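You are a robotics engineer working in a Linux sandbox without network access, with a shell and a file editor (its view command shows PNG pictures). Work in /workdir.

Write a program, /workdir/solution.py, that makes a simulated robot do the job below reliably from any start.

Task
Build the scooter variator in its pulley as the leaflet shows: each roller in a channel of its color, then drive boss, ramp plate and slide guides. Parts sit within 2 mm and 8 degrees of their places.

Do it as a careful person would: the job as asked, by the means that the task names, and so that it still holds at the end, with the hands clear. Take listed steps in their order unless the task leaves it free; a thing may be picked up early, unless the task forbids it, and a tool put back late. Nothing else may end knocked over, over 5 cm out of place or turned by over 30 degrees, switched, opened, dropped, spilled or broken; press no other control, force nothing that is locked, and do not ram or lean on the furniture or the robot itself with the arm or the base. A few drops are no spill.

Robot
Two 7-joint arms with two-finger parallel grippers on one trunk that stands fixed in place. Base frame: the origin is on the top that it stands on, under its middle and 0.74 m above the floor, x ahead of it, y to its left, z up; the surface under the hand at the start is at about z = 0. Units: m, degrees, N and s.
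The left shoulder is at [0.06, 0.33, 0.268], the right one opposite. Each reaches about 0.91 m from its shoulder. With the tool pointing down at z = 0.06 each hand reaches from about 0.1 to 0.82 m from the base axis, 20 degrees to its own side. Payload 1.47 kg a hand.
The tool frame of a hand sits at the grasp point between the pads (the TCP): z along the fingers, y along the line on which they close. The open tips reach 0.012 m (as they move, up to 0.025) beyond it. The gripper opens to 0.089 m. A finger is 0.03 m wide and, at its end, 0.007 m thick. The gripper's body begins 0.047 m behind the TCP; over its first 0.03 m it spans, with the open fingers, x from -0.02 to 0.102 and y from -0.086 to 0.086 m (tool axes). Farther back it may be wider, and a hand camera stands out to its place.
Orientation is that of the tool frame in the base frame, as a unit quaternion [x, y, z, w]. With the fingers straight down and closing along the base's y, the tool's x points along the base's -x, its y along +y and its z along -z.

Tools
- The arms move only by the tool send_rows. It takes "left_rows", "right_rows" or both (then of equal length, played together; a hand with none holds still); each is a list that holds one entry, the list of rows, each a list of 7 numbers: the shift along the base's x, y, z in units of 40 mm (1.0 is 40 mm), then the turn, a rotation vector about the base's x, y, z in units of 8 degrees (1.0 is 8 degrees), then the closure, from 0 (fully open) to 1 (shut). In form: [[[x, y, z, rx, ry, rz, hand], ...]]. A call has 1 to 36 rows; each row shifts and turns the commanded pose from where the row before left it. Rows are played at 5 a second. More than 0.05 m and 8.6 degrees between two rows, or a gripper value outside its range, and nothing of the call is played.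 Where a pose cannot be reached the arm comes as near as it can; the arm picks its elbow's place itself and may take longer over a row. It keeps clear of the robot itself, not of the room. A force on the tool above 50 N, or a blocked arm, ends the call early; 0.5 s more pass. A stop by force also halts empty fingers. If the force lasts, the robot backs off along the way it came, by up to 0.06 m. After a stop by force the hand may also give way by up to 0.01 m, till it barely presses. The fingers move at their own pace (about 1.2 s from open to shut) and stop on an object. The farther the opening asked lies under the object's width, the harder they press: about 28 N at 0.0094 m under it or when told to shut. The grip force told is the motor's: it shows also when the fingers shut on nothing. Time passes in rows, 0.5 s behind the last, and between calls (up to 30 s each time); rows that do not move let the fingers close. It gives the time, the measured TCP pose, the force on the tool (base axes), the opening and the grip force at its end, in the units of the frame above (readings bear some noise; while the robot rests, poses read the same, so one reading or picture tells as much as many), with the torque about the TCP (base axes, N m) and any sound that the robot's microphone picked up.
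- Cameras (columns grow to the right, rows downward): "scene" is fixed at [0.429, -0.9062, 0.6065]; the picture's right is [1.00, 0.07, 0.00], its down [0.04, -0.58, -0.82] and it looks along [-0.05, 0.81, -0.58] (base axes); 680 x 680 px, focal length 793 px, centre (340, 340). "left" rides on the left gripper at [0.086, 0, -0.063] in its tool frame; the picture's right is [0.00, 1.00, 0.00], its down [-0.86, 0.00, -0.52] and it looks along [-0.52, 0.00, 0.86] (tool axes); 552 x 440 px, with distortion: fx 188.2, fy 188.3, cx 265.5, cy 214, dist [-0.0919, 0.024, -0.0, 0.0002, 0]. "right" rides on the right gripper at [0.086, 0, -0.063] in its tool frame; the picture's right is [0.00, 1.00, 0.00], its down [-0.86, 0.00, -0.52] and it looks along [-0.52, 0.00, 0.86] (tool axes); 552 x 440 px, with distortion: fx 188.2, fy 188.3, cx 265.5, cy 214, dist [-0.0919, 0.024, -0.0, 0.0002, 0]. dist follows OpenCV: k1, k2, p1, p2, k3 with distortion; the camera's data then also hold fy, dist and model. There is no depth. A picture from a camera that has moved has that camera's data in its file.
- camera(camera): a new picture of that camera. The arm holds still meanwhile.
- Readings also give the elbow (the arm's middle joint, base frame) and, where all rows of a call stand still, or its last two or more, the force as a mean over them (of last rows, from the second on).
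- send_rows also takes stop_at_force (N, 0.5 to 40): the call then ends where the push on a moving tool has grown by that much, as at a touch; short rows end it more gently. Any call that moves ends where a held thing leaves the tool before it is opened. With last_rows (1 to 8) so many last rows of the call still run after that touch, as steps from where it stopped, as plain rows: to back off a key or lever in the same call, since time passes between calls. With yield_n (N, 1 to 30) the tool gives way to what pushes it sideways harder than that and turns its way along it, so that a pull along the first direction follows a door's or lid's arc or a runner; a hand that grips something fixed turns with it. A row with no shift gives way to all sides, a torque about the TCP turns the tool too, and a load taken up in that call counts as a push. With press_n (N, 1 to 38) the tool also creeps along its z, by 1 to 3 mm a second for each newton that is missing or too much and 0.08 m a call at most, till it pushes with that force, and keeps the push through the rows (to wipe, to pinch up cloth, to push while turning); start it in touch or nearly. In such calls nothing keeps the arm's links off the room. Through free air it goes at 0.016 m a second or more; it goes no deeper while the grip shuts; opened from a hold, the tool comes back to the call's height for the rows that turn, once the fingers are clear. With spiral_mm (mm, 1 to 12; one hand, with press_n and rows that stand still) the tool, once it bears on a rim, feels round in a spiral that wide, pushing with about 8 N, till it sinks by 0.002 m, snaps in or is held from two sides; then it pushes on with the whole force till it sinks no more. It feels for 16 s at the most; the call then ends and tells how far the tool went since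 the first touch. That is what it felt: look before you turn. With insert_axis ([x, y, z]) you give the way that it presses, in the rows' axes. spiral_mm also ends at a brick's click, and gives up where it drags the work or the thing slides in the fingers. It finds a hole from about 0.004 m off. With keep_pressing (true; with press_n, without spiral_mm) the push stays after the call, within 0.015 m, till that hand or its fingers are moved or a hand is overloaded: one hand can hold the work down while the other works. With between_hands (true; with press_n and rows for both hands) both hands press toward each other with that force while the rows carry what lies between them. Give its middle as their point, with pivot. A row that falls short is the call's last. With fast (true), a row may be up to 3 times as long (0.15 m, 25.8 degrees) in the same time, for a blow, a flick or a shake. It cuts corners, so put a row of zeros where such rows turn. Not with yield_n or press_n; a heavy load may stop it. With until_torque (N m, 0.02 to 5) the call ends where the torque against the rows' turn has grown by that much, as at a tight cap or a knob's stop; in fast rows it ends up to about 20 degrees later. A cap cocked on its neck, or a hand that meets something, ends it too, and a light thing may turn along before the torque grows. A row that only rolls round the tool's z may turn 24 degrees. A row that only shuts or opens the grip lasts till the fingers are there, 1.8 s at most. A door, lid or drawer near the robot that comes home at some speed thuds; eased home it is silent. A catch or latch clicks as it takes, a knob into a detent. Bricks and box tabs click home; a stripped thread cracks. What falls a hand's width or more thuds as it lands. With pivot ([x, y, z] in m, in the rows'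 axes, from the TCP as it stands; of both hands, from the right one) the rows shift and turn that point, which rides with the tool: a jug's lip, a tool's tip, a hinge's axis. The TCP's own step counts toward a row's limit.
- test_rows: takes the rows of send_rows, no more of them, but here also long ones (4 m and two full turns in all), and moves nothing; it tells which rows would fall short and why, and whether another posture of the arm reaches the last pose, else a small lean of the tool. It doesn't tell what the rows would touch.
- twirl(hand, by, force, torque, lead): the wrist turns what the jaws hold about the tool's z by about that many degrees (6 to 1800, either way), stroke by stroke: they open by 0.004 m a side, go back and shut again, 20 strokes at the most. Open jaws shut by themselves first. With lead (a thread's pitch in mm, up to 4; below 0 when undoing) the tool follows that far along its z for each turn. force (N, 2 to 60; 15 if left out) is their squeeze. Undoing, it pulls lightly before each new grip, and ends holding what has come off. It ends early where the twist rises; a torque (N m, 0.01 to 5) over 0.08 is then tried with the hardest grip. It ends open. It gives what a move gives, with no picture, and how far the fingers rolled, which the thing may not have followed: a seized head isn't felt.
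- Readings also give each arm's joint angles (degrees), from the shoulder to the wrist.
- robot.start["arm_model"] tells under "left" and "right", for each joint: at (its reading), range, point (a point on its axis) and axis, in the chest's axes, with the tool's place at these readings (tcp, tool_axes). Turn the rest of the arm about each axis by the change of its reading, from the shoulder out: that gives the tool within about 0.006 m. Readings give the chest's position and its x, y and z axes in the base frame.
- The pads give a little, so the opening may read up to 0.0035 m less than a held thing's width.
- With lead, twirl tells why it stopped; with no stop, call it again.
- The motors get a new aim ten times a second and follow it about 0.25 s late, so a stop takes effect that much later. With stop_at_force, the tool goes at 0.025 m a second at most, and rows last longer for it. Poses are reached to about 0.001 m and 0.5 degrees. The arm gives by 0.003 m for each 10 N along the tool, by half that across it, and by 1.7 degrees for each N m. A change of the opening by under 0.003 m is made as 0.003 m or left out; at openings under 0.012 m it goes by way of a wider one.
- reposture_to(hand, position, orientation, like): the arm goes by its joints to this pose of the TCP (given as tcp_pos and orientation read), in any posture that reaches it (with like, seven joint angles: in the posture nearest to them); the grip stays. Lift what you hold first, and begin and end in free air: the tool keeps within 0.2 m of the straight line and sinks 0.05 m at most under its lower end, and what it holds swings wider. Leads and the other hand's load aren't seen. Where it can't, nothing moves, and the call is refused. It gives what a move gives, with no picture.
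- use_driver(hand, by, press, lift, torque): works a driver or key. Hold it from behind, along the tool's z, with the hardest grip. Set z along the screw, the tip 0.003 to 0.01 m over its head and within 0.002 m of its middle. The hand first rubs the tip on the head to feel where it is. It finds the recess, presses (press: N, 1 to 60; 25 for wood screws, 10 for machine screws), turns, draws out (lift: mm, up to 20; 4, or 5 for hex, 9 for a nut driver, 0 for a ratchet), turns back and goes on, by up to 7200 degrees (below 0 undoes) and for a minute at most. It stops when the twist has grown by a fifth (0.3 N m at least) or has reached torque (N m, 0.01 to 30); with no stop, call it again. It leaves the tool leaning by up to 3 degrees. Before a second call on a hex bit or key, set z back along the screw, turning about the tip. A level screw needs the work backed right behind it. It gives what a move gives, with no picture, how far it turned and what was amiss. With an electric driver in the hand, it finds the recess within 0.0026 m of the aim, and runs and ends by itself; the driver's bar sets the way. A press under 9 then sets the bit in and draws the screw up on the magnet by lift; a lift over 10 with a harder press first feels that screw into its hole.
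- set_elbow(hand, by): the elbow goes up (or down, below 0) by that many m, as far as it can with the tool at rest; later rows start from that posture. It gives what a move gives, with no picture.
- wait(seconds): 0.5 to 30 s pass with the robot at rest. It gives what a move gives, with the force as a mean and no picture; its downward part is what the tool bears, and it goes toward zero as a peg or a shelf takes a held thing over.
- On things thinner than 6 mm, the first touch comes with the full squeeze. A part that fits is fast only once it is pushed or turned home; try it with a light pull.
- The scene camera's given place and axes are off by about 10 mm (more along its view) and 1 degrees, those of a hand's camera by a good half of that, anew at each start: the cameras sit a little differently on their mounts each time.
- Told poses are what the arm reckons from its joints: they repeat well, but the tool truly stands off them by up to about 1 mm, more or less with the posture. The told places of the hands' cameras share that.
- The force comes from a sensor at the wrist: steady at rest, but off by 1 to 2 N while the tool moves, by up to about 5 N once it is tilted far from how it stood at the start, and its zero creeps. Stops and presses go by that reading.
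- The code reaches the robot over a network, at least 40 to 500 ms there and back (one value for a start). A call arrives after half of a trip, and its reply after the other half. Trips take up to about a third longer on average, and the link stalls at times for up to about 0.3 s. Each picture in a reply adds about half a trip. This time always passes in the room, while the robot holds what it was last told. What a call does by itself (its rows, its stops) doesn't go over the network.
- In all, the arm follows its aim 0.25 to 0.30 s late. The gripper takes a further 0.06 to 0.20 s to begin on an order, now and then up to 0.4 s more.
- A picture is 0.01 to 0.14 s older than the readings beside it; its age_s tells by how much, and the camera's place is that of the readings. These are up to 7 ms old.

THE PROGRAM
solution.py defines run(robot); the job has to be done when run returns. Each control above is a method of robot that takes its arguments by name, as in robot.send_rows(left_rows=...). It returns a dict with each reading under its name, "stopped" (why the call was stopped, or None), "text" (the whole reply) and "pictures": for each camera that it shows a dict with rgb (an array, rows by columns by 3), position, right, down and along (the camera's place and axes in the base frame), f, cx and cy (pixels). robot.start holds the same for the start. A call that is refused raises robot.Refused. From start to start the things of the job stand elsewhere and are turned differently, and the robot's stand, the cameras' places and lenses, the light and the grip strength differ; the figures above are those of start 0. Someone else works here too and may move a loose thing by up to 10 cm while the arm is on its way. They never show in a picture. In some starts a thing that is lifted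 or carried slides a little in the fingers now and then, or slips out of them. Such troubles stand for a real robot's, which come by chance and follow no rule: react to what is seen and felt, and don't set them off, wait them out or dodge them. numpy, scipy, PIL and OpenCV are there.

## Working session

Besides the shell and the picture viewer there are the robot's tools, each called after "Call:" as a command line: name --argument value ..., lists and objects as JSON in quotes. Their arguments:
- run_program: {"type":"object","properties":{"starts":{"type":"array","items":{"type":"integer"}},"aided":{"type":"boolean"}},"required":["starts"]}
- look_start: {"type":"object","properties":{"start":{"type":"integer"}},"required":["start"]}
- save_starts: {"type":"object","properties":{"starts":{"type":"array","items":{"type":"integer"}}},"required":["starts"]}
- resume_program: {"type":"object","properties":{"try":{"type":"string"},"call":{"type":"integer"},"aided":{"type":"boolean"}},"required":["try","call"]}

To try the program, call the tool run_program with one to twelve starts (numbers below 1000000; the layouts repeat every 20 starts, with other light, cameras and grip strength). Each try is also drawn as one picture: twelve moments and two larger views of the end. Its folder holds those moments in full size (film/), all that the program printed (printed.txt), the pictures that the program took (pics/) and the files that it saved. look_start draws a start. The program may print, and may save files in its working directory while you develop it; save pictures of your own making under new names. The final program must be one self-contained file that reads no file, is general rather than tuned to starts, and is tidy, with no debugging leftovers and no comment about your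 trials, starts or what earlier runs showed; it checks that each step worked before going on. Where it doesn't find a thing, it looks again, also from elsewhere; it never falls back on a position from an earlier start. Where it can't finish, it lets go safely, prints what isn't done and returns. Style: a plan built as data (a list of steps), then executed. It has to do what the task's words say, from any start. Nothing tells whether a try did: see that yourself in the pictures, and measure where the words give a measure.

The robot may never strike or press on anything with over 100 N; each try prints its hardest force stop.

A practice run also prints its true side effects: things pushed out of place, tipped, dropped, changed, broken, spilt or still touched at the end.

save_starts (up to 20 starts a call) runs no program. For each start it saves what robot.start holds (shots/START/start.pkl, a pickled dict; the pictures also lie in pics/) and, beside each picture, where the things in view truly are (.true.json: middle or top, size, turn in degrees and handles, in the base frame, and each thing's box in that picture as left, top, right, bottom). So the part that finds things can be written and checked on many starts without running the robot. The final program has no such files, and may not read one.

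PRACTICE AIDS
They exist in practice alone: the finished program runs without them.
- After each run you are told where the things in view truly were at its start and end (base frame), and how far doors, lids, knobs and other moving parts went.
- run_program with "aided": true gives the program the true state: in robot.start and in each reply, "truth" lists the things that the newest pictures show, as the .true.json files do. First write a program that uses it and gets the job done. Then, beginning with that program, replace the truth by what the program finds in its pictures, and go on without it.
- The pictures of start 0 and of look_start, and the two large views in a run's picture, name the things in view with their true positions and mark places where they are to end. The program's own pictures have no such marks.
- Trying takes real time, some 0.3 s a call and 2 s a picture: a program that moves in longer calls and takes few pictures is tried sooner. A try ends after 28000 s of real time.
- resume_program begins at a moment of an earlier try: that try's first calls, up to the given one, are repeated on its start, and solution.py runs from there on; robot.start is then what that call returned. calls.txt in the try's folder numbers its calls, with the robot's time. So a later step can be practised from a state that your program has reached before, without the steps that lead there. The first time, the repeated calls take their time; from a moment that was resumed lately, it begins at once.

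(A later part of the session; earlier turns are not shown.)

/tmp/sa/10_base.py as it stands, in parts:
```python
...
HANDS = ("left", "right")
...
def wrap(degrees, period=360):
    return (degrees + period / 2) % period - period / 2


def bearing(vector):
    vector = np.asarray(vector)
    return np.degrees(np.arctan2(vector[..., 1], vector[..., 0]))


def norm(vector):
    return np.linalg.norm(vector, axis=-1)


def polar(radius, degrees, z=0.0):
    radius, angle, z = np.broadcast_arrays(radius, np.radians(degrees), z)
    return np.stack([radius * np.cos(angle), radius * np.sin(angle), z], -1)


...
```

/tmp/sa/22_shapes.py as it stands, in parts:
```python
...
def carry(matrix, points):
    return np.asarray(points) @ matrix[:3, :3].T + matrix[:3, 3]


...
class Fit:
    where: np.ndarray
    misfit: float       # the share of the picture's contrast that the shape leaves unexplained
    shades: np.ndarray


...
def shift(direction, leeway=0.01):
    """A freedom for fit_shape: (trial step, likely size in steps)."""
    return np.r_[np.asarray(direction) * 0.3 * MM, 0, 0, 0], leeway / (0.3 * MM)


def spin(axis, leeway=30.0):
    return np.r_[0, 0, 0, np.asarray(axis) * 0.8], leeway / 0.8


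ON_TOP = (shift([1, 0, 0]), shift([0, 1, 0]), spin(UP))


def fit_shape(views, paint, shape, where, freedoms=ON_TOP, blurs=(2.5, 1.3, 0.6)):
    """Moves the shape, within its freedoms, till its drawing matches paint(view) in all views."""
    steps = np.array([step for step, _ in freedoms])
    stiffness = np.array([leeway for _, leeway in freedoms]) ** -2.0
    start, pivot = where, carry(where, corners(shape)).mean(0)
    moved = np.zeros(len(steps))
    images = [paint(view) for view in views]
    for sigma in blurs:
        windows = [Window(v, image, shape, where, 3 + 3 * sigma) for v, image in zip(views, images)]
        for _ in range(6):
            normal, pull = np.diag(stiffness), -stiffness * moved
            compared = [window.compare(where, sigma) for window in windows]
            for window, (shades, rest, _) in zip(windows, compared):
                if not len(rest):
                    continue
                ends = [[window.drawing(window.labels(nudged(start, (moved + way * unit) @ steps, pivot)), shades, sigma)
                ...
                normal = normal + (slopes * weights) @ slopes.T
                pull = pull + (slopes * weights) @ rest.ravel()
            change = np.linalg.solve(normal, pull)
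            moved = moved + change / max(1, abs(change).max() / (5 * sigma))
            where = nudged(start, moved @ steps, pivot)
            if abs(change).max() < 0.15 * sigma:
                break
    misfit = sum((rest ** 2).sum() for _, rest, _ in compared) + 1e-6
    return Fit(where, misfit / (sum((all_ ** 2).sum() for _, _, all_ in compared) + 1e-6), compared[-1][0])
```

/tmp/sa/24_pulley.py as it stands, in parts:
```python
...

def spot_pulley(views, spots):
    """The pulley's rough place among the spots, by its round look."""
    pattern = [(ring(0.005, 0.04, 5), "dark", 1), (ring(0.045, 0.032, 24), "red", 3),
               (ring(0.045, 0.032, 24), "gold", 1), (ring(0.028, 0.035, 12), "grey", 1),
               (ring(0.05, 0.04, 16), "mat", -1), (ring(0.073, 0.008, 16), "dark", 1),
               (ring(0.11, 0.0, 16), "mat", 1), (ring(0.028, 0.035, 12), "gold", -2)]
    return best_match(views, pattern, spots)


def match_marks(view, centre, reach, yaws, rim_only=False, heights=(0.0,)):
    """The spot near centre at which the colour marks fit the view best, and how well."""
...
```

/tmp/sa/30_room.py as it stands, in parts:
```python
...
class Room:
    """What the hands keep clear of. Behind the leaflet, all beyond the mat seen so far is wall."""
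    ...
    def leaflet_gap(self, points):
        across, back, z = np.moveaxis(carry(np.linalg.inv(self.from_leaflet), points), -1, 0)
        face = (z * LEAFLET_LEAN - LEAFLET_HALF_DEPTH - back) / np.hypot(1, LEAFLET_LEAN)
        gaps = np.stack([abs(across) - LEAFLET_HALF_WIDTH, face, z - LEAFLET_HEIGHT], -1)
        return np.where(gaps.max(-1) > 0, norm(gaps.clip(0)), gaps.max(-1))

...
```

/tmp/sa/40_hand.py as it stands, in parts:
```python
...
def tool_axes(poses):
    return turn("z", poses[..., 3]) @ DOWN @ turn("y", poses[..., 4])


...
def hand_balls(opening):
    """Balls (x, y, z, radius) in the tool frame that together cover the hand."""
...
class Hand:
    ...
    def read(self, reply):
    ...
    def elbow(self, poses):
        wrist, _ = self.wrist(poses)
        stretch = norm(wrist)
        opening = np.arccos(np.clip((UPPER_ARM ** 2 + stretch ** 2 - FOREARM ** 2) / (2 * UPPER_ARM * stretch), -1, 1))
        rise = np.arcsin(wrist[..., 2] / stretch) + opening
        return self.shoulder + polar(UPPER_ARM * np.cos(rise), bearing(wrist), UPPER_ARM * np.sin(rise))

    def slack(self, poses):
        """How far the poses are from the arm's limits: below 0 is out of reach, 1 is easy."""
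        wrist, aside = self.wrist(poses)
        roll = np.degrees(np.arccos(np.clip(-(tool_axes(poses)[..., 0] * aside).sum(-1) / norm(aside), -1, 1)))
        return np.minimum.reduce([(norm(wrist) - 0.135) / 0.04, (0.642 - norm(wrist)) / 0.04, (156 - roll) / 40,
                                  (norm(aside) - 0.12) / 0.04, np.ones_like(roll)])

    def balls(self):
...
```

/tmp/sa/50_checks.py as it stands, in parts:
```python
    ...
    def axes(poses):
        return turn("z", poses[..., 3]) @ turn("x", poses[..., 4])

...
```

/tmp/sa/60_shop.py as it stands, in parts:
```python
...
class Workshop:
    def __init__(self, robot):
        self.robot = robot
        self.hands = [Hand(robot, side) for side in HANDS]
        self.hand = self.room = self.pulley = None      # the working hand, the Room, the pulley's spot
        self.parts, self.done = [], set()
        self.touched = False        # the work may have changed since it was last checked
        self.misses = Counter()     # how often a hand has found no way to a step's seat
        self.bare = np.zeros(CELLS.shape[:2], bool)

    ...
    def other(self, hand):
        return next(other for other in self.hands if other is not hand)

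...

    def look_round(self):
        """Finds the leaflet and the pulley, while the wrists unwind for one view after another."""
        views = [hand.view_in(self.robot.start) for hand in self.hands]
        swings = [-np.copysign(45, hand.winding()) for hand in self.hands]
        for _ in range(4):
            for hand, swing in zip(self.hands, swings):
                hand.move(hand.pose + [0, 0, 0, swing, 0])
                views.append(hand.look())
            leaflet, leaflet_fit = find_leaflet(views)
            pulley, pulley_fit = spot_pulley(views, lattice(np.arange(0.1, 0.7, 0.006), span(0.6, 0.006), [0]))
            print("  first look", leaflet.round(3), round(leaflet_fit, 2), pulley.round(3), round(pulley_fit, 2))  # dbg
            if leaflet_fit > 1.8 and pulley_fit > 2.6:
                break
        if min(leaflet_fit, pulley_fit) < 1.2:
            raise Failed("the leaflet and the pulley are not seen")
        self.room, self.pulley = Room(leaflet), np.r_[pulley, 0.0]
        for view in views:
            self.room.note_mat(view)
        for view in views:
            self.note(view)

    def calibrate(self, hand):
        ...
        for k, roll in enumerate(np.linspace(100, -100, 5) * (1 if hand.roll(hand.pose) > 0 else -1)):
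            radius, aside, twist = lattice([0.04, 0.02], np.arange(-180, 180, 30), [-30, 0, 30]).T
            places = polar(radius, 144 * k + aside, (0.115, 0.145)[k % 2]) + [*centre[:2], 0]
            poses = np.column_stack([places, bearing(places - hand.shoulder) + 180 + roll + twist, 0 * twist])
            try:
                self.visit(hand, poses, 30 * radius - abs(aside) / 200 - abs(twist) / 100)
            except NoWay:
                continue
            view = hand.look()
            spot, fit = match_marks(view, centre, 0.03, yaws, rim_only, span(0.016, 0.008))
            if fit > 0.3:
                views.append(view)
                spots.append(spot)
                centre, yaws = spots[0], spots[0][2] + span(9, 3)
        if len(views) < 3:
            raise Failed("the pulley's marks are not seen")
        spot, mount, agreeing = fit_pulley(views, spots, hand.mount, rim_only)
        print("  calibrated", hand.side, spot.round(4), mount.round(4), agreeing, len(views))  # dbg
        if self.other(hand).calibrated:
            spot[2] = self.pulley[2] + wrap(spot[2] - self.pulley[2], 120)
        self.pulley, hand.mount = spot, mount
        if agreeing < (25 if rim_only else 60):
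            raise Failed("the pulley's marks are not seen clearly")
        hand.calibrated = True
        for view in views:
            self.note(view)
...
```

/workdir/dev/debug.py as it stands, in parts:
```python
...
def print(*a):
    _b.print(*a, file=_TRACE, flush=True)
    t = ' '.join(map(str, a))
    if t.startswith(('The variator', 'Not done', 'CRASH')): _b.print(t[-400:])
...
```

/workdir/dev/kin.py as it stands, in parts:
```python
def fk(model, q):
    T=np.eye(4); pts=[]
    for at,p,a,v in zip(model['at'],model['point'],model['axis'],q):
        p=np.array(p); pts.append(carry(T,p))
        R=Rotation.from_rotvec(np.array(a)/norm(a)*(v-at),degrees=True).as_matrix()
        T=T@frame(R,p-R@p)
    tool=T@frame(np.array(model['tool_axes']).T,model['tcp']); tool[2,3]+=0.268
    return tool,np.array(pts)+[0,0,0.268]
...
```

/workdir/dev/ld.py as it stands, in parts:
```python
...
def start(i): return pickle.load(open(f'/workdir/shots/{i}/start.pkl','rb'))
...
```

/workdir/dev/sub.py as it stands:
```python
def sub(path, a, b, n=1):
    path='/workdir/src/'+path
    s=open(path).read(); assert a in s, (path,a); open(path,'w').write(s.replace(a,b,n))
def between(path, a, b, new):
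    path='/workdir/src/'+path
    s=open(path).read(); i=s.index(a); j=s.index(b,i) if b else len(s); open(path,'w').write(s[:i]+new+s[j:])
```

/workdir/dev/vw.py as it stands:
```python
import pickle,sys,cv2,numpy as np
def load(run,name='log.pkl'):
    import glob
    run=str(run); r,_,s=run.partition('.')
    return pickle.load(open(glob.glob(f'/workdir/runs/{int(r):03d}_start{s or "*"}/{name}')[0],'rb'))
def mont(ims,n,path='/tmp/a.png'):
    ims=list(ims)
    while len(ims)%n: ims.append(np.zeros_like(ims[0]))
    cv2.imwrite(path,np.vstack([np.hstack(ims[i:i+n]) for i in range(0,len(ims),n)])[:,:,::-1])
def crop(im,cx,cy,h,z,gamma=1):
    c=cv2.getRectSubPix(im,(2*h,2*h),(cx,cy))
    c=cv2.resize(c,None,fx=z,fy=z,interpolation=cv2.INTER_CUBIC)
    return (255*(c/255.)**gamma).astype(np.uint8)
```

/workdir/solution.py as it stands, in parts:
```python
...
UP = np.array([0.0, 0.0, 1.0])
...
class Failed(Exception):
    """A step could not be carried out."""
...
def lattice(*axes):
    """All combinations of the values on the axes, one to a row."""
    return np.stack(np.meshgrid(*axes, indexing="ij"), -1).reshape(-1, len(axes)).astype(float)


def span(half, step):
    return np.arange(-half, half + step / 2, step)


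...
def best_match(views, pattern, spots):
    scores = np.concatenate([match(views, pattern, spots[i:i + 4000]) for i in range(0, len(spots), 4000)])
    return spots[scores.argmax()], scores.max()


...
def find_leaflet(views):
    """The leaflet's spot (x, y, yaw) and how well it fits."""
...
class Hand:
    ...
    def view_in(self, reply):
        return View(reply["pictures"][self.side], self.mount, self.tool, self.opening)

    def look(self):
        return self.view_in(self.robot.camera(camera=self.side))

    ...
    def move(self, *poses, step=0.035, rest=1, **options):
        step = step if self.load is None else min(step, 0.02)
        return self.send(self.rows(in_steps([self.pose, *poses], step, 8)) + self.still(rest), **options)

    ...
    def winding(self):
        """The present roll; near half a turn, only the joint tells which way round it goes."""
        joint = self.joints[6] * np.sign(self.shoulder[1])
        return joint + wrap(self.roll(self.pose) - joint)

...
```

View /tmp/a.png

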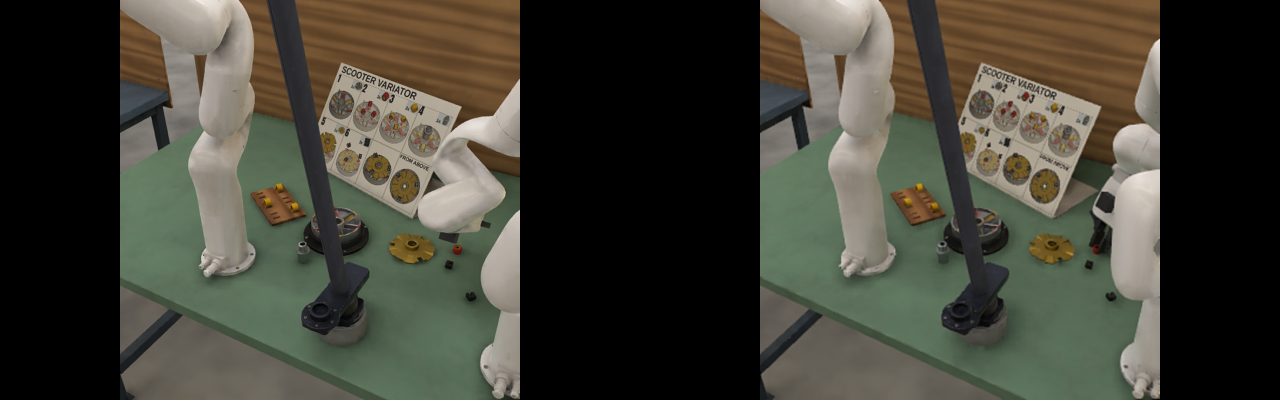

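```bash
cd /workdir; cat dev/kin.py; cat dev/ld.py; cat dev/elb.py; python3 - <<'P'
import pickle
s=pickle.load(open('/workdir/shots/0/start.pkl','rb'))
import pprint; pprint.pprint(s['arm_model'],width=200)
P
```

```text
def fk(model, q):
    T=np.eye(4); pts=[]
    for at,p,a,v in zip(model['at'],model['point'],model['axis'],q):
        p=np.array(p); pts.append(carry(T,p))
        R=Rotation.from_rotvec(np.array(a)/norm(a)*(v-at),degrees=True).as_matrix()
        T=T@frame(R,p-R@p)
    tool=T@frame(np.array(model['tool_axes']).T,model['tcp']); tool[2,3]+=0.268
    return tool,np.array(pts)+[0,0,0.268]
def ik(model,pose,like):
    G=tool_frame(np.array(pose,float)); lo,hi=np.array(model['range']).T
    def e(q):
        T,_=fk(model,q)
        return np.r_[(T[:3,3]-G[:3,3])*1000,Rotation.from_matrix(T[:3,:3]@G[:3,:3].T).as_rotvec(degrees=True)*5,(q-like)*0.003]
    r=least_squares(e,np.clip(like,lo+1,hi-1),bounds=(lo,hi))
    return r.x,norm(r.fun[:6])
import glob,pickle,json,sys,time
import numpy as np
np.set_printoptions(suppress=True,linewidth=200)
exec(compile(''.join(open(f).read() for f in sorted(glob.glob('/workdir/src/*.py'))),'solution_src','exec'))
sys.path.insert(0,'/workdir/dev')
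from vw import *
def truth(i):
    th={}
    for cam in ('scene','left','right'):
        for t in json.load(open(f'/workdir/shots/{i}/pics/000_{cam}.true.json'))['things']: th.setdefault((t['name'],tuple(t['centre'])),t)
    return list(th.values())
def start(i): return pickle.load(open(f'/workdir/shots/{i}/start.pkl','rb'))
def mk(l): return View(l['pic'],l['mount'],l['tool'],l['w'])
def zoom(v,centre,h,z,gamma=.6):
    c=v.project(np.array(centre)); lo=np.round(c).astype(int)-h
    im=cv2.copyMakeBorder(v.picture['rgb'],200,200,200,200,0)[lo[1]+200:lo[1]+200+2*h,lo[0]+200:lo[0]+200+2*h]
    im=(255*(cv2.resize(im,None,fx=z,fy=z,interpolation=cv2.INTER_CUBIC)/255.)**gamma).astype(np.uint8)
    def line(pts,col=(0,255,255),closed=True):
        cv2.polylines(im,[np.int32(((v.project(np.array(pts))-lo+.5)*z-.5)*16)],closed,col,1,cv2.LINE_AA,4)
    return im,line
def outline(v,shape,where,h=25,z=8,gamma=.55,draw=True):
    im,line=zoom(v,carry(where,corners(shape)).mean(0),h,z,gamma)
    if draw:
        for s in shape: line(carry(where,s.upper)); line(carry(where,s.lower),(255,0,255))
    return im
import sys; sys.path.insert(0,'/workdir/dev')
from vw import *
np.set_printoptions(suppress=True,linewidth=200)
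for c,side,p,e,m,j in load(sys.argv[1],'elbow.pkl'):
    if len(sys.argv)<3 or side==sys.argv[2]: print(c,side[0],p[:3].round(2),int(p[3]),e.round(2),'err',int(np.linalg.norm(e-m)*1000),j.round().astype(int))
{'left': {'at': [28.48, 9.21, 12.33, 86.21, -1.96, 84.79, -139.09],
          'axis': [[0.0, 0.0, -1.0], [0.4769, 0.879, 0.0], [-0.1406, 0.0763, -0.9871], [0.6512, 0.7581, -0.0342], [-0.7534, 0.6512, 0.0907], [0.6539, 0.7566, -0.0001], [0.0, 0.0001, 1.0]],
          'point': [[0.06, 0.33, 0.0], [0.06, 0.33, 0.0], [0.1012, 0.3076, 0.2893], [0.1404, 0.2736, 0.2811], [0.4055, 0.048, 0.3271], [0.4055, 0.048, 0.3271], [0.463, -0.0017, 0.2301]],
          'range': [[-175.0, 175.0], [-116.0, 118.0], [-175.0, 175.0], [-3.0, 181.0], [-175.0, 175.0], [-95.0, 178.0], [-175.0, 175.0]],
          'slides': [False, False, False, False, False, False, False],
          'tcp': [0.463, -0.0017, 0.0804],
          'tool_axes': [[-1.0, -0.0012, 0.0], [-0.0012, 1.0, -0.0001], [0.0, -0.0001, -1.0]]},
 'right': {'at': [-54.21, -31.73, 33.3, 128.56, 17.1, 79.21, 151.64],
           'axis': [[0.0, 0.0, 1.0], [0.8111, 0.5848, 0.0], [-0.3076, 0.4266, 0.8505], [0.4049, 0.8676, -0.2887], [0.8651, -0.4657, -0.1864], [0.4741, 0.8805, 0.0001], [0.0009, -0.0004, -1.0]],
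           'point': [[0.06, -0.33, 0.0], [0.06, -0.33, 0.0], [-0.0301, -0.205, 0.2492], [0.0151, -0.2184, 0.2723], [0.3343, -0.3644, 0.2813], [0.3343, -0.3644, 0.2813], [0.4013, -0.4005, 0.1843]],
           'range': [[-175.0, 175.0], [-116.0, 118.0], [-175.0, 175.0], [-3.0, 181.0], [-175.0, 175.0], [-95.0, 178.0], [-175.0, 175.0]],
           'slides': [False, False, False, False, False, False, False],
           'tcp': [0.4015, -0.4005, 0.0345],
           'tool_axes': [[-1.0, -0.001, -0.0009], [-0.001, 1.0, -0.0004], [0.0009, -0.0004, -1.0]]}}
```

```bash
cd /workdir; cat > dev/swing.py <<'P'
exec(open('/workdir/dev/ld.py').read()); exec(open('/workdir/dev/kin.py').read())
M=start(0)['arm_model']
import os
rows=[]; flips=0; total=0
for d in sorted(glob.glob('/workdir/runs/0*')):
    n=int(d.split('/')[-1][:3])
    if n<int(sys.argv[1]) or not os.path.exists(d+'/elbow.pkl'): continue
    E=pickle.load(open(d+'/elbow.pkl','rb'))
    calls={int(l.split()[0]):l.split()[-1] for l in open(d+'/calls.txt') if l.strip() and l[0].isdigit()}
    last={}
    fl=[c for c,s,p,e,m,j in E if j[5]<5 or abs(j[4])>90]
    if fl: print(d[-14:],'flipped calls',fl[:12],len(fl))
    for c,s,p,e,m,j in E:
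        if calls.get(c)=='reposture_to' and s in last:
            q0=last[s]; T=[fk(M[s],q0+(j-q0)*t)[0] for t in np.linspace(0,1,21)]
            dev=np.array([t[:3,3]-T[0][:3,3] for t in T])
            rows.append((norm(dev).max(),dev[:,2].min(),d[-14:],c,abs(j-q0).max(),p[2],q0,j))
        last[s]=j
rows.sort(key=lambda r:-r[0])
print(len(rows),'repostures; swing percentiles',np.percentile([r[0] for r in rows],[50,90,99]).round(3))
for r in rows[:25]: print('%.3f sink %.3f %s call %d maxjoint %.0f z %.2f'%r[:6],r[6].round(),r[7].round())
P
python3 dev/swing.py 38
```

```text
ns/038_start25 flipped calls [358, 359, 360, 361, 362, 363] 6
ns/038_start39 flipped calls [220, 221, 222, 223] 4
ns/041_start34 flipped calls [508, 509, 510, 511, 512, 513, 586, 587, 588, 589, 590, 591] 12
ns/042_start22 flipped calls [300, 301] 2
ns/042_start23 flipped calls [316, 317, 318, 321, 322, 323, 324, 325, 326, 328] 10
ns/043_start21 flipped calls [385, 386, 387, 388, 389, 390, 466, 467, 468, 469, 470, 471] 13
ns/043_start22 flipped calls [415, 416, 417, 418, 419, 420] 6
ns/043_start29 flipped calls [321, 322, 323, 324, 325, 326] 6
ns/043_start32 flipped calls [358, 359, 360, 472, 473, 474] 6
ns/043_start33 flipped calls [389, 390, 391, 392, 393, 394, 437, 438, 439, 441, 442, 443] 14
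ns/044_start27 flipped calls [458, 459, 460, 461, 462, 463] 6
ns/045_start40 flipped calls [240, 241, 242, 243, 244, 245, 247, 267, 268, 269, 270, 271] 13
ns/045_start41 flipped calls [532, 533, 534, 535, 536, 537, 688, 689, 690, 691, 692, 693] 12
ns/045_start42 flipped calls [620, 621, 624, 625, 626, 627, 628, 629, 631, 632, 635] 11
ns/045_start43 flipped calls [194, 195, 196, 197, 198, 199] 6
ns/045_start46 flipped calls [185, 186, 507, 508, 509, 510, 511, 512, 550, 551, 552, 554] 16
ns/046_start46 flipped calls [1121, 1122, 1123, 1125, 1126, 1127, 1129, 1183, 1184, 1185, 1186, 1188] 21
ns/048_start43 flipped calls [0, 226, 227, 228, 229, 230, 231, 252, 253, 254, 255, 256] 25
ns/049_start44 flipped calls [576, 577, 578, 579, 580, 581, 637, 638, 639, 640, 641, 642] 12
ns/050_start47 flipped calls [505, 506, 507, 508, 509, 510] 6
ns/051_start43 flipped calls [0, 227, 228, 229, 231, 233, 235, 237, 259, 260, 261, 263] 16
ns/052_start43 flipped calls [0, 225, 226, 227, 228, 229, 230, 232] 8
3184 repostures; swing percentiles [0.002 0.012 0.291]
0.433 sink -0.000 ns/042_start23 call 329 maxjoint 171 z 0.11 [ -54.  -54.   95.  120. -121.  -69.  114.] [117.  -9. -49. 146. -11.  41.  -3.]
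0.366 sink -0.000 ns/045_start42 call 636 maxjoint 137 z 0.10 [-104.  -58.   88.  131. -116.  -71.   49.] [ 33. -14. -22. 154.  -8.  40. -61.]
0.350 sink -0.000 ns/046_start46 call 1193 maxjoint 135 z 0.16 [  21.   15.   15.  110.  175.  -55. -101.] [-52. -61.  72. 138.  57.  80.  29.]
0.330 sink -0.018 ns/042_start22 call 788 maxjoint 22 z 0.29 [-20.   1.  18. 102.  -0.  77. -89.] [   3.    8.   37.   98.   -5.   76. -101.]
0.329 sink -0.018 ns/042_start22 call 622 maxjoint 22 z 0.29 [-20.   1.  18. 102.  -0.  77. -89.] [   3.    8.   37.   98.   -5.   76. -101.]
0.329 sink -0.017 ns/042_start22 call 457 maxjoint 22 z 0.29 [-20.   1.  18. 102.  -0.  77. -89.] [   3.    8.   36.   98.   -5.   75. -102.]
0.326 sink 0.000 ns/042_start21 call 716 maxjoint 26 z 0.34 [-34.  -7.  -2. 110.  -0.  77. 103.] [-51. -14. -25. 111.  -6.  81.  77.]
0.326 sink 0.000 ns/042_start21 call 551 maxjoint 27 z 0.34 [-31.  -8.  -4. 110.  -1.  77. 103.] [-49. -14. -27. 111.  -6.  82.  76.]
0.325 sink 0.000 ns/042_start21 call 368 maxjoint 26 z 0.34 [-33.  -8.  -2. 110.  -0.  77. 103.] [-50. -14. -26. 111.  -6.  81.  77.]
0.308 sink -0.017 ns/042_start21 call 559 maxjoint 22 z 0.31 [-44.  -7.   6. 108.   1.  79. -73.] [-22.  -2.  23. 105.   1.  76. -87.]
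0.308 sink -0.017 ns/042_start22 call 786 maxjoint 21 z 0.31 [-41.  -5.   1. 106.   0.  79. -74.] [-20.   1.  18. 102.  -0.  77. -89.]
0.307 sink 0.000 ns/042_start22 call 691 maxjoint 23 z 0.30 [ 53.  -6. -13. 115.  -2.  71. -80.] [ 30. -12. -29. 115.  -6.  75. -66.]
0.307 sink -0.015 ns/042_start22 call 620 maxjoint 21 z 0.31 [-40.  -6.   1. 107.   0.  79. -74.] [-20.   1.  18. 102.  -0.  77. -89.]
0.306 sink -0.018 ns/042_start22 call 455 maxjoint 21 z 0.31 [-40.  -6.   1. 107.   0.  79. -74.] [-20.   1.  18. 102.  -0.  77. -89.]
0.306 sink 0.000 ns/042_start22 call 525 maxjoint 22 z 0.30 [ 42.  -7.  -3. 116.  -0.  71. -81.] [ 20. -11. -20. 116.  -4.  74. -68.]
0.305 sink -0.017 ns/042_start21 call 724 maxjoint 21 z 0.31 [-39.  -7.   2. 109.  -0.  79. -72.] [-18.  -2.  19. 105.   1.  76. -87.]
0.299 sink -0.019 ns/041_start32 call 699 maxjoint 22 z 0.33 [-91. -13.  11. 112.   2.  82. -62.] [-69. -12.  29. 112.   6.  78. -79.]
0.298 sink 0.000 ns/043_start22 call 218 maxjoint 22 z 0.31 [-36.  -9.  -6. 121.  -1.  68. -34.] [-58. -15. -22. 117.  -6.  77. -35.]
0.296 sink 0.000 ns/042_start22 call 216 maxjoint 21 z 0.31 [-41.  -9.  -2. 122.  -0.  67. -34.] [-58. -15. -23. 117.  -5.  77. -35.]
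0.296 sink -0.016 ns/042_start21 call 557 maxjoint 21 z 0.33 [-91. -12.  12. 110.   2.  81. -60.] [-73.  -8.  33. 108.   5.  79. -76.]
0.295 sink 0.000 ns/042_start22 call 527 maxjoint 19 z 0.32 [  0. -10.  -2. 116.  -0.  74. -71.] [-19. -14. -21. 115.  -5.  78. -58.]
0.295 sink -0.017 ns/042_start21 call 722 maxjoint 21 z 0.33 [-91. -12.  12. 110.   2.  81. -60.] [-73.  -9.  32. 108.   4.  79. -76.]
0.294 sink -0.017 ns/042_start22 call 784 maxjoint 24 z 0.33 [-92. -11.  11. 109.   2.  81. -61.] [-68.  -6.  26. 106.   3.  79. -76.]
0.294 sink 0.000 ns/042_start22 call 693 maxjoint 20 z 0.32 [  2. -10.  -4. 116.  -1.  74. -71.] [-17. -14. -22. 115.  -5.  78. -57.]
0.293 sink -0.015 ns/042_start22 call 618 maxjoint 24 z 0.33 [-91. -10.  11. 109.   2.  81. -61.] [-67.  -6.  26. 107.   3.  79. -76.]
```

```bash
cd /workdir; python3 - <<'P'
s=open('dev/swing.py').read()
s=s.replace("if calls.get(c)=='reposture_to' and s in last:\n            q0=last[s];","if s in last and norm(last[s][1][:3]-p[:3])<0.003 and abs(wrap(last[s][1][3:]-p[3:])).max()<2 and abs(last[s][0]-j).max()>8:\n            q0=last[s][0];").replace("last[s]=j","last[s]=j,p").replace("    if fl: print","    if 0: print")
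open('dev/swing.py','w').write(s)
P
python3 dev/swing.py 38
```

```text
3002 repostures; swing percentiles [0.002 0.005 0.014]
0.433 sink -0.000 ns/042_start23 call 329 maxjoint 171 z 0.11 [ -54.  -54.   95.  120. -121.  -69.  114.] [117.  -9. -49. 146. -11.  41.  -3.]
0.366 sink -0.000 ns/045_start42 call 636 maxjoint 137 z 0.10 [-104.  -58.   88.  131. -116.  -71.   49.] [ 33. -14. -22. 154.  -8.  40. -61.]
0.350 sink -0.000 ns/046_start46 call 1193 maxjoint 135 z 0.16 [  21.   15.   15.  110.  175.  -55. -101.] [-52. -61.  72. 138.  57.  80.  29.]
0.251 sink -0.023 ns/046_start46 call 1130 maxjoint 147 z 0.16 [  44.   57.   34.   48.  152.  -82. -152.] [112.  37. -68. 104.  38.  66. -10.]
0.223 sink -0.037 ns/045_start40 call 248 maxjoint 139 z 0.10 [  20.   68.  -62.   54. -124.  -82.  154.] [-48.  37.  55. 106. -37.  57.  23.]
0.203 sink -0.153 ns/052_start43 call 233 maxjoint 125 z 0.10 [  39.   11.  -17.  127. -175.  -43.  139.] [-78.  70. 105. 151. -67.  79.  14.]
0.170 sink -0.115 ns/052_start43 call 237 maxjoint 87 z 0.10 [-59.  65.  98. 139. -67.  77.  19.] [ 20.  -4.  11. 145.   1.  39. -30.]
0.165 sink -0.000 ns/045_start42 call 632 maxjoint 142 z 0.10 [  32.    7.  -35.  133. -174.  -42.  114.] [-109.  -59.   82.  141. -117.  -71.   52.]
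0.091 sink -0.076 ns/045_start46 call 568 maxjoint 111 z 0.11 [-45.  24. 111. 148. -32.  46.  31.] [ 67.  -9.   0. 149.  -1.  40.   8.]
0.062 sink -0.054 ns/046_start46 call 1134 maxjoint 80 z 0.11 [167.  23. -95. 139.  32.  48. -11.] [ 87.  -2. -14. 141.  -1.  42.  14.]
0.046 sink 0.000 ns/047_start40 call 586 maxjoint 58 z 0.36 [-30. -48. -57. 108. -39. 100.  81.] [-88. -17. -27. 111.  -7.  84.  52.]
0.046 sink -0.000 ns/045_start40 call 449 maxjoint 58 z 0.36 [-30. -48. -57. 108. -39. 100.  81.] [-88. -17. -27. 111.  -8.  84.  52.]
0.044 sink -0.001 ns/047_start40 call 498 maxjoint 58 z 0.36 [-30. -47. -57. 108. -38. 100.  80.] [-88. -17. -27. 111.  -8.  85.  52.]
0.028 sink 0.000 ns/045_start41 call 894 maxjoint 58 z 0.10 [132. -24. -73. 147. -33.  45. -55.] [ 76.  -8. -16. 148.  -3.  39. -78.]
0.027 sink -0.023 ns/045_start40 call 252 maxjoint 42 z 0.10 [-38.  46.  50.  89. -38.  63.  21.] [-7. 34.  8. 91. -6. 55.  3.]
0.026 sink -0.023 ns/050_start47 call 631 maxjoint 44 z 0.11 [ 20.  39.  46.  95. -32.  59. -44.] [ 55.  30.   2.  97.  -1.  53. -63.]
0.021 sink -0.019 ns/043_start32 call 597 maxjoint 50 z 0.11 [ 116.   21.  -60.  123.   25.   49. -119.] [  69.   11.  -10.  124.    3.   45. -103.]
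0.021 sink 0.000 ns/046_start46 call 1197 maxjoint 36 z 0.11 [  4. -77.  65. 163.  63.  85.  19.] [ 38. -41.  34. 168.  28.  52.  47.]
0.017 sink 0.000 ns/045_start45 call 499 maxjoint 48 z 0.28 [  51.  -26.  -53.  122.  -21.   75. -113.] [   3.  -15.  -13.  123.   -3.   71. -128.]
0.017 sink -0.000 ns/047_start40 call 364 maxjoint 48 z 0.28 [  51.  -26.  -53.  122.  -21.   75. -113.] [   3.  -14.  -13.  123.   -3.   71. -128.]
0.017 sink -0.001 ns/045_start45 call 321 maxjoint 48 z 0.28 [  51.  -26.  -53.  122.  -21.   75. -113.] [   3.  -15.  -13.  123.   -3.   71. -129.]
0.017 sink -0.015 ns/043_start29 call 329 maxjoint 61 z 0.11 [-55.  12.  65. 132. -16.  44.   1.] [  5.   5.   5. 133.  -1.  42. -10.]
0.017 sink 0.000 ns/047_start40 call 537 maxjoint 48 z 0.28 [  51.  -25.  -53.  122.  -20.   75. -113.] [   3.  -14.  -13.  123.   -3.   72. -128.]
0.017 sink -0.015 ns/044_start27 call 561 maxjoint 37 z 0.11 [ 25.  36.  39.  96. -26.  57. -47.] [ 55.  29.   2.  97.  -2.  54. -62.]
0.017 sink -0.000 ns/045_start45 call 411 maxjoint 48 z 0.28 [  51.  -26.  -53.  122.  -21.   75. -113.] [   3.  -15.  -12.  124.   -4.   71. -128.]
```

```bash
cd /workdir; cat > /tmp/p.py <<'P'
exec(open('/workdir/dev/ld.py').read()); exec(open('/workdir/dev/kin.py').read())
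import os
M=start(0)['arm_model']
# swing direction in 052
room=Room(np.array([0.561,0.18,-108]))
q0=np.array([-58.8,65.1,98.3,138.9,-67.4,76.8,19.2]); q1=np.array([20,-4.2,11.1,144.9,0.8,39.4,-29.5])
B=hand_balls(0.089)
for t in np.linspace(0,1,6):
    T,_=fk(M['right'],q0+(q1-q0)*t); print(T[:3,3].round(3), (room.leaflet_gap(carry(T,B[:,:3]))-B[:,3]).min().round(3))
class R: start=start(0)
H={s:Hand(R,s) for s in HANDS}
def bend(h,poses):
    wrist,_=h.wrist(poses); fore=wrist+h.shoulder-h.elbow(poses); a=tool_axes(poses)[...,2]
    out=polar(1,bearing(wrist))
    drop=lambda v: np.degrees(np.arctan2(-v[...,2],(v*out).sum(-1)))
    return drop(a)-drop(fore)
X=[]
for d in sorted(glob.glob('/workdir/runs/0*')):
    n=int(d.split('/')[-1][:3])
    if n<38 or not os.path.exists(d+'/elbow.pkl'): continue
    for c,s,p,e,m,j in pickle.load(open(d+'/elbow.pkl','rb')):
        X.append((n,bend(H[s],p),j[2],j[4],j[5],p[4]))
X=np.array(X)
g=(abs(X[:,2])<10)&(abs(X[:,3])<10)
print('offset',np.percentile(X[g,4]-X[g,1],[1,50,99]))
for lo in range(-60,70,10):
    k=(X[:,1]>=lo)&(X[:,1]<lo+10)
    if k.any(): print(lo,k.sum(),'flipped',((X[k,4]<0)).sum(),'|j5|>70',(abs(X[k,3])>70).sum(),'in run 40:',(X[k,0]==40).sum(), 'lean',np.percentile(X[k,5],[0,50,100]).round())
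P
python3 /tmp/p.py
```

```text
[ 0.389 -0.133  0.101] 0.048
[ 0.303 -0.133  0.025] 0.07
[ 0.268 -0.161 -0.01 ] 0.091
[ 0.284 -0.178 -0.01 ] 0.091
[ 0.333 -0.167  0.025] 0.068
[ 0.389 -0.133  0.101] 0.047
offset [-13.14444883 -12.65128079 -12.11253632]
-50 25 flipped 10 |j5|>70 15 in run 40: 0 lean [54. 54. 54.]
-40 54 flipped 19 |j5|>70 35 in run 40: 0 lean [36. 54. 54.]
-30 53 flipped 18 |j5|>70 35 in run 40: 0 lean [36. 54. 54.]
-20 41 flipped 8 |j5|>70 33 in run 40: 0 lean [36. 50. 54.]
-10 22 flipped 10 |j5|>70 15 in run 40: 0 lean [-36.  42.  54.]
0 19 flipped 9 |j5|>70 14 in run 40: 0 lean [-36.  24.  54.]
10 29 flipped 0 |j5|>70 8 in run 40: 0 lean [-36.  24.  54.]
20 77 flipped 3 |j5|>70 7 in run 40: 10 lean [-23. -12.  54.]
30 712 flipped 0 |j5|>70 0 in run 40: 84 lean [-24.   0.  54.]
40 3757 flipped 0 |j5|>70 0 in run 40: 531 lean [-24.   0.  54.]
50 9189 flipped 6 |j5|>70 9 in run 40: 1303 lean [-24.   0.  54.]
60 2868 flipped 8 |j5|>70 8 in run 40: 405 lean [-24.   0.  54.]
```

```bash
cd /workdir; python3 - <<'P'
exec(open('/workdir/dev/sub.py').read())
sub('40_hand.py','''        wrist, aside = self.wrist(poses)
        roll = np.degrees(np.arccos(np.clip(-(tool_axes(poses)[..., 0] * aside).sum(-1) / norm(aside), -1, 1)))
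        return np.minimum.reduce([(norm(wrist) - 0.135) / 0.04, (0.642 - norm(wrist)) / 0.04, (156 - roll) / 40,
                                  (norm(aside) - 0.12) / 0.04, np.ones_like(roll)])
''','''        (wrist, aside), axes = self.wrist(poses), tool_axes(poses)
        roll = np.degrees(np.arccos(np.clip(-(axes[..., 0] * aside).sum(-1) / norm(aside), -1, 1)))
        forearm, tool = (np.degrees(np.arctan2(-way[..., 2], (way * polar(1, bearing(wrist))).sum(-1)))
                         for way in (self.shoulder + wrist - self.elbow(poses), axes[..., 2]))
        bend = wrap(tool - forearm)     # a wrist that gets straight flips over
        return np.minimum.reduce([(norm(wrist) - 0.135) / 0.04, (0.642 - norm(wrist)) / 0.04, (156 - roll) / 40,
                                  (norm(aside) - 0.12) / 0.04, (bend - 22) / 12, np.ones_like(roll)])
''')
P
dev/res.sh 45.43 199
```

```text
2116 solution.py
```

Call:
resume_program --try "045_start43" --call 199 --aided true

```text
start 43: the program ran to its end; ended at 921 s after 430 calls; force stops 0; side effects: none; picture: runs/053_start43/film.png
truly, at the start (base frame, m): red roller middle [0.301, 0.407, 0.02], turned -124.0 degrees; yellow roller middle [0.272, 0.364, 0.02], turned -124.0 degrees; red roller middle [0.242, 0.321, 0.02], turned -124.0 degrees; yellow roller middle [0.346, 0.376, 0.02], turned -124.0 degrees; red roller middle [0.316, 0.333, 0.02], turned -124.0 degrees; yellow roller middle [0.287, 0.29, 0.02], turned -124.0 degrees; drive boss middle [0.137, 0.172, 0.025], turned -111.0 degrees; ramp plate middle [0.293, -0.032, 0.01], turned 76.0 degrees; slide guide middle [0.198, -0.203, 0.008], turned 44.0 degrees; slide guide middle [0.273, -0.13, 0.008], turned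 -86.0 degrees; leaflet middle [0.561, 0.18, 0.133], turned -108.0 degrees; variator pulley middle [0.255, 0.15, 0.035], turned -90.0 degrees; roller rest middle [0.294, 0.348, 0.007], turned -124.0 degrees
truly, at the end (base frame, m): drive boss middle [0.254, 0.15, 0.041], turned -74.0 degrees; ramp plate middle [0.254, 0.15, 0.055], turned 34.0 degrees; slide guide middle [0.279, 0.112, 0.056], turned -56.0 degrees; slide guide middle [0.275, 0.191, 0.056], turned 63.0 degrees; slide guide middle [0.208, 0.147, 0.056], turned -176.0 degrees; variator pulley middle [0.254, 0.149, 0.035], turned -86.0 degrees; roller rest middle [0.294, 0.348, 0.007], turned -124.0 degrees; leaflet middle [0.561, 0.18, 0.133], turned -108.0 degrees
The variator is built.
```

```bash
cd /workdir; cat > dev/moved.py <<'P'
import pickle,glob,os,sys,numpy as np
lo=int(sys.argv[1]); n=0
for d in sorted(glob.glob('/workdir/runs/0*')):
    if int(d.split('/')[-1][:3])<lo or not os.path.exists(d+'/log.pkl'): continue
    last={}; n+=1
    for i,e in enumerate(pickle.load(open(d+'/log.pkl','rb'))):
        for t in e.get('truth') or []:
            if t['name'] in('leaflet','roller rest'):
                k=np.r_[t['centre'],t['yaw']/1000]
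                if t['name'] in last and np.abs(k-last[t['name']]).max()>0.003: print(d[-14:],i,e['call'],e['tag'],t['name'],last[t['name']],k,e['tool'][:3,3].round(2))
                last[t['name']]=k
print(n,'tries')
P
python3 dev/moved.py 20
```

```text
ns/028_start13 28 151 examine roller rest [ 0.126 -0.169  0.007 -0.053] [ 0.238 -0.07   0.007 -0.06 ] [ 0.17 -0.1   0.1 ]
uns/028_start4 13 71 free_hand roller rest [ 0.237  0.355  0.007 -0.073] [ 0.239  0.38   0.007 -0.08 ] [0.19 0.44 0.16]
uns/028_start6 18 94 seat_straight roller rest [ 0.254  0.297  0.007 -0.087] [ 0.27   0.279  0.007 -0.102] [0.17 0.12 0.11]
uns/029_start4 42 223 free_hand roller rest [ 0.237  0.355  0.007 -0.073] [ 0.237  0.358  0.007 -0.073] [0.24 0.33 0.16]
ns/039_start22 47 326 free_hand roller rest [ 0.247  0.367  0.007 -0.079] [ 0.248  0.372  0.007 -0.079] [0.23 0.32 0.16]
ns/043_start21 43 286 _dropping_seat roller rest [ 0.319  0.34   0.007 -0.081] [ 0.324  0.342  0.007 -0.08 ] [0.26 0.18 0.18]
ns/052_start43 5 238 examine leaflet [ 0.561  0.18   0.133 -0.108] [ 0.603  0.201  0.133 -0.1  ] [ 0.39 -0.13  0.1 ]
107 tries
```

```bash
cd /workdir; cp -r src /tmp/src_053; python3 - <<'P'
exec(open('/workdir/dev/sub.py').read())
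sub('22_shapes.py','''unexplained
    shades: np.ndarray
''','''unexplained
''')
sub('22_shapes.py','''ON_TOP = (shift([1, 0, 0]), shift([0, 1, 0]), spin(UP))


def fit_shape(views, paint, shape, where, freedoms=ON_TOP, blurs=(2.5, 1.3, 0.6)):''','''def fit_shape(views, paint, shape, where, freedoms):''')
sub('22_shapes.py','for sigma in blurs:','for sigma in (2.5, 1.3, 0.6):')
sub('22_shapes.py',' + 1e-6), compared[-1][0])',' + 1e-6))')
sub('60_shop.py','''        self.parts, self.done = [], set()
''','''        self.overviews, self.parts, self.done = [], [], set()
''')
between('60_shop.py','    def look_round(self):','        self.room, self.pulley = Room','''    def look_round(self):
        """Finds the leaflet and the pulley, while the wrists unwind and rise for one view after another."""
        views = self.overviews = [hand.view_in(self.robot.start) for hand in self.hands]
        swings = [-np.copysign(45, hand.winding()) for hand in self.hands]
        for rise in (0, 0, 0.04, 0.04):
            for hand, swing in zip(self.hands, swings):
                hand.move(hand.pose + [0, 0, rise, swing, 0])
                views.append(hand.look())
            (leaflet, leaflet_fit), (pulley, pulley_fit) = find_leaflet(views), spot_pulley(views)
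            print("  first look", leaflet.round(3), round(leaflet_fit, 2), pulley.round(3), round(pulley_fit, 2))  # dbg
            if leaflet_fit > 1.8 and pulley_fit > 2.6:
                break
        if min(leaflet_fit, pulley_fit) < 1.2:
            raise Failed("the leaflet and the pulley are not seen")
''')
sub('24_pulley.py','''def spot_pulley(views, spots):
    """The pulley's rough place among the spots, by its round look."""''','''def spot_pulley(views):
    """The pulley's rough place, by its round look, and how well it fits."""''')
sub('24_pulley.py','''    return best_match(views, pattern, spots)


def match_marks''','''    return best_match(views, pattern, lattice(np.arange(0.1, 0.7, 0.006), span(0.6, 0.006), [0]))


def match_marks''')
sub('60_shop.py','''            view = hand.look()
            spot, fit = match_marks(view, centre, 0.03''','''            view = hand.look()
            self.overviews.append(view)
            spot, fit = match_marks(view, centre, 0.03''')
sub('60_shop.py','''        if len(views) < 3:
            raise Failed''','''        if len(views) < 3:
            if not self.other(hand).calibrated:
                self.pulley = np.r_[spot_pulley(self.overviews)[0], 0.0]
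            raise Failed''')
P
dev/build.sh final; awk 'length>120{print FILENAME": "FNR": "length": "$0}' solution.py; python3 - <<'P'
import ast,re,collections
s=open('/workdir/solution.py').read(); t=ast.parse(s)
words=collections.Counter(re.findall(r'[A-Za-z_]\w*',s))
names=set()
for n in ast.walk(t):
    if isinstance(n,(ast.FunctionDef,ast.ClassDef)): names.add(n.name)
    elif isinstance(n,ast.Name) and isinstance(n.ctx,ast.Store): names.add(n.id)
    elif isinstance(n,ast.Attribute) and isinstance(n.ctx,ast.Store): names.add(n.attr)
    elif isinstance(n,ast.alias): names.add(n.asname or n.name)
    elif isinstance(n,ast.arg): names.add(n.arg)
print([n for n in names if words[n]<2])
for f in ast.walk(t):
    if isinstance(f,ast.FunctionDef):
        st={n.id for n in ast.walk(f) if isinstance(n,ast.Name) and isinstance(n.ctx,ast.Store)}|{a.arg for a in f.args.args}
        ld={n.id for n in ast.walk(f) if isinstance(n,ast.Name) and isinstance(n.ctx,ast.Load)}
        u=st-ld-{'_','self'}
        if u: print(f.name,u)
P
```

```text
1991 solution.py
solution.py: 315: 123:         for solid in sorted(self.shape, key=lambda s: (not s.hollow, -abs(eye[2] - (s.lower + s.upper)[:, 2].mean() / 2))):
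solution.py: 386: 121:                 ends = [[window.drawing(window.labels(nudged(start, (moved + way * unit) @ steps, pivot)), shades, sigma)
solution.py: 785: 127:         return (view.shows(part.kind.material, part.position + np.vstack([ring(r, 0, 8) for r in (0.005, 0.009)])) < 0.3).all()
solution.py: 899: 121:               for x in np.linspace(-1, 1, count) * (FINGER_HALF_WIDTH - radius)] + [(0, pad + 0.018, tip - 0.055, 0.017)]
solution.py: 1230: 125: LUMPS = {"roller": (0.041, 0.0135, 0.006, 0.062), "plate": (0.056, 0.033, 0.0, 0.16), "guide": (0.060, 0.0125, 0.004, 0.056)}
solution.py: 1268: 123:     return share(view, "gold", carry(seat, lattice(GUIDE_RADIUS + span(0.004, 0.002), [-0.007, 0.007], [PLATE_TOP]))) < 0.4
solution.py: 1315: 123:     images = [cv2.resize(hidden_colours(view, spot), None, fx=0.5, fy=0.5, interpolation=cv2.INTER_AREA) for view in views]
solution.py: 1322: 124:         return sum(np.array([image[cv2.fillConvexPoly(np.zeros(image.shape, np.uint8), cv2.convexHull(pixels), 1) > 0].sum()
solution.py: 1429: 126:         detours = ((index, way) for index in itertools.islice(refused, 2) for way in self.ways(hand, options[index][0], None))
solution.py: 1543: 130:             spot, _, agreeing = max((fit_pulley([view], [guess], rim_only=rim_only) for guess in guesses), key=lambda fit: fit[2])
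solution.py: 1602: 125:                       if other is part or other.kind is not kind or norm((other.position - part.position)[:2]) > kind.radius]
solution.py: 1703: 125:                 ending = self.endings(hand, step, load_of(kind, tool_frame(poses[i]), where), poses[i])[1] if direct else [0]
solution.py: 1727: 121:         grasp = grasps[self.travel(hand, [[hand.aloft(grasp.pose, max(over, CARRY_Z)), grasp.pose] for grasp in grasps])]
solution.py: 1734: 147:             if misfit_of([view], kind, where) > max(0.45, 1.4 * misfit_of([from_above], kind, where)) or norm((where - part.where)[:2, 3]) > 0.003:
solution.py: 1761: 125:         start, end = (polar(radius, heading, HUB_Z + finger_reach(0.0)) + [*self.pulley[:2], 0] for radius in (0.009, 0.027))
solution.py: 1775: 132:         taker = max(self.hands, key=lambda taker: self.roominess(taker, seat)[0] - self.misses[step, taker] + 0.5 * (taker is hand))
['run', '__str__']
blobs {'height'}
```

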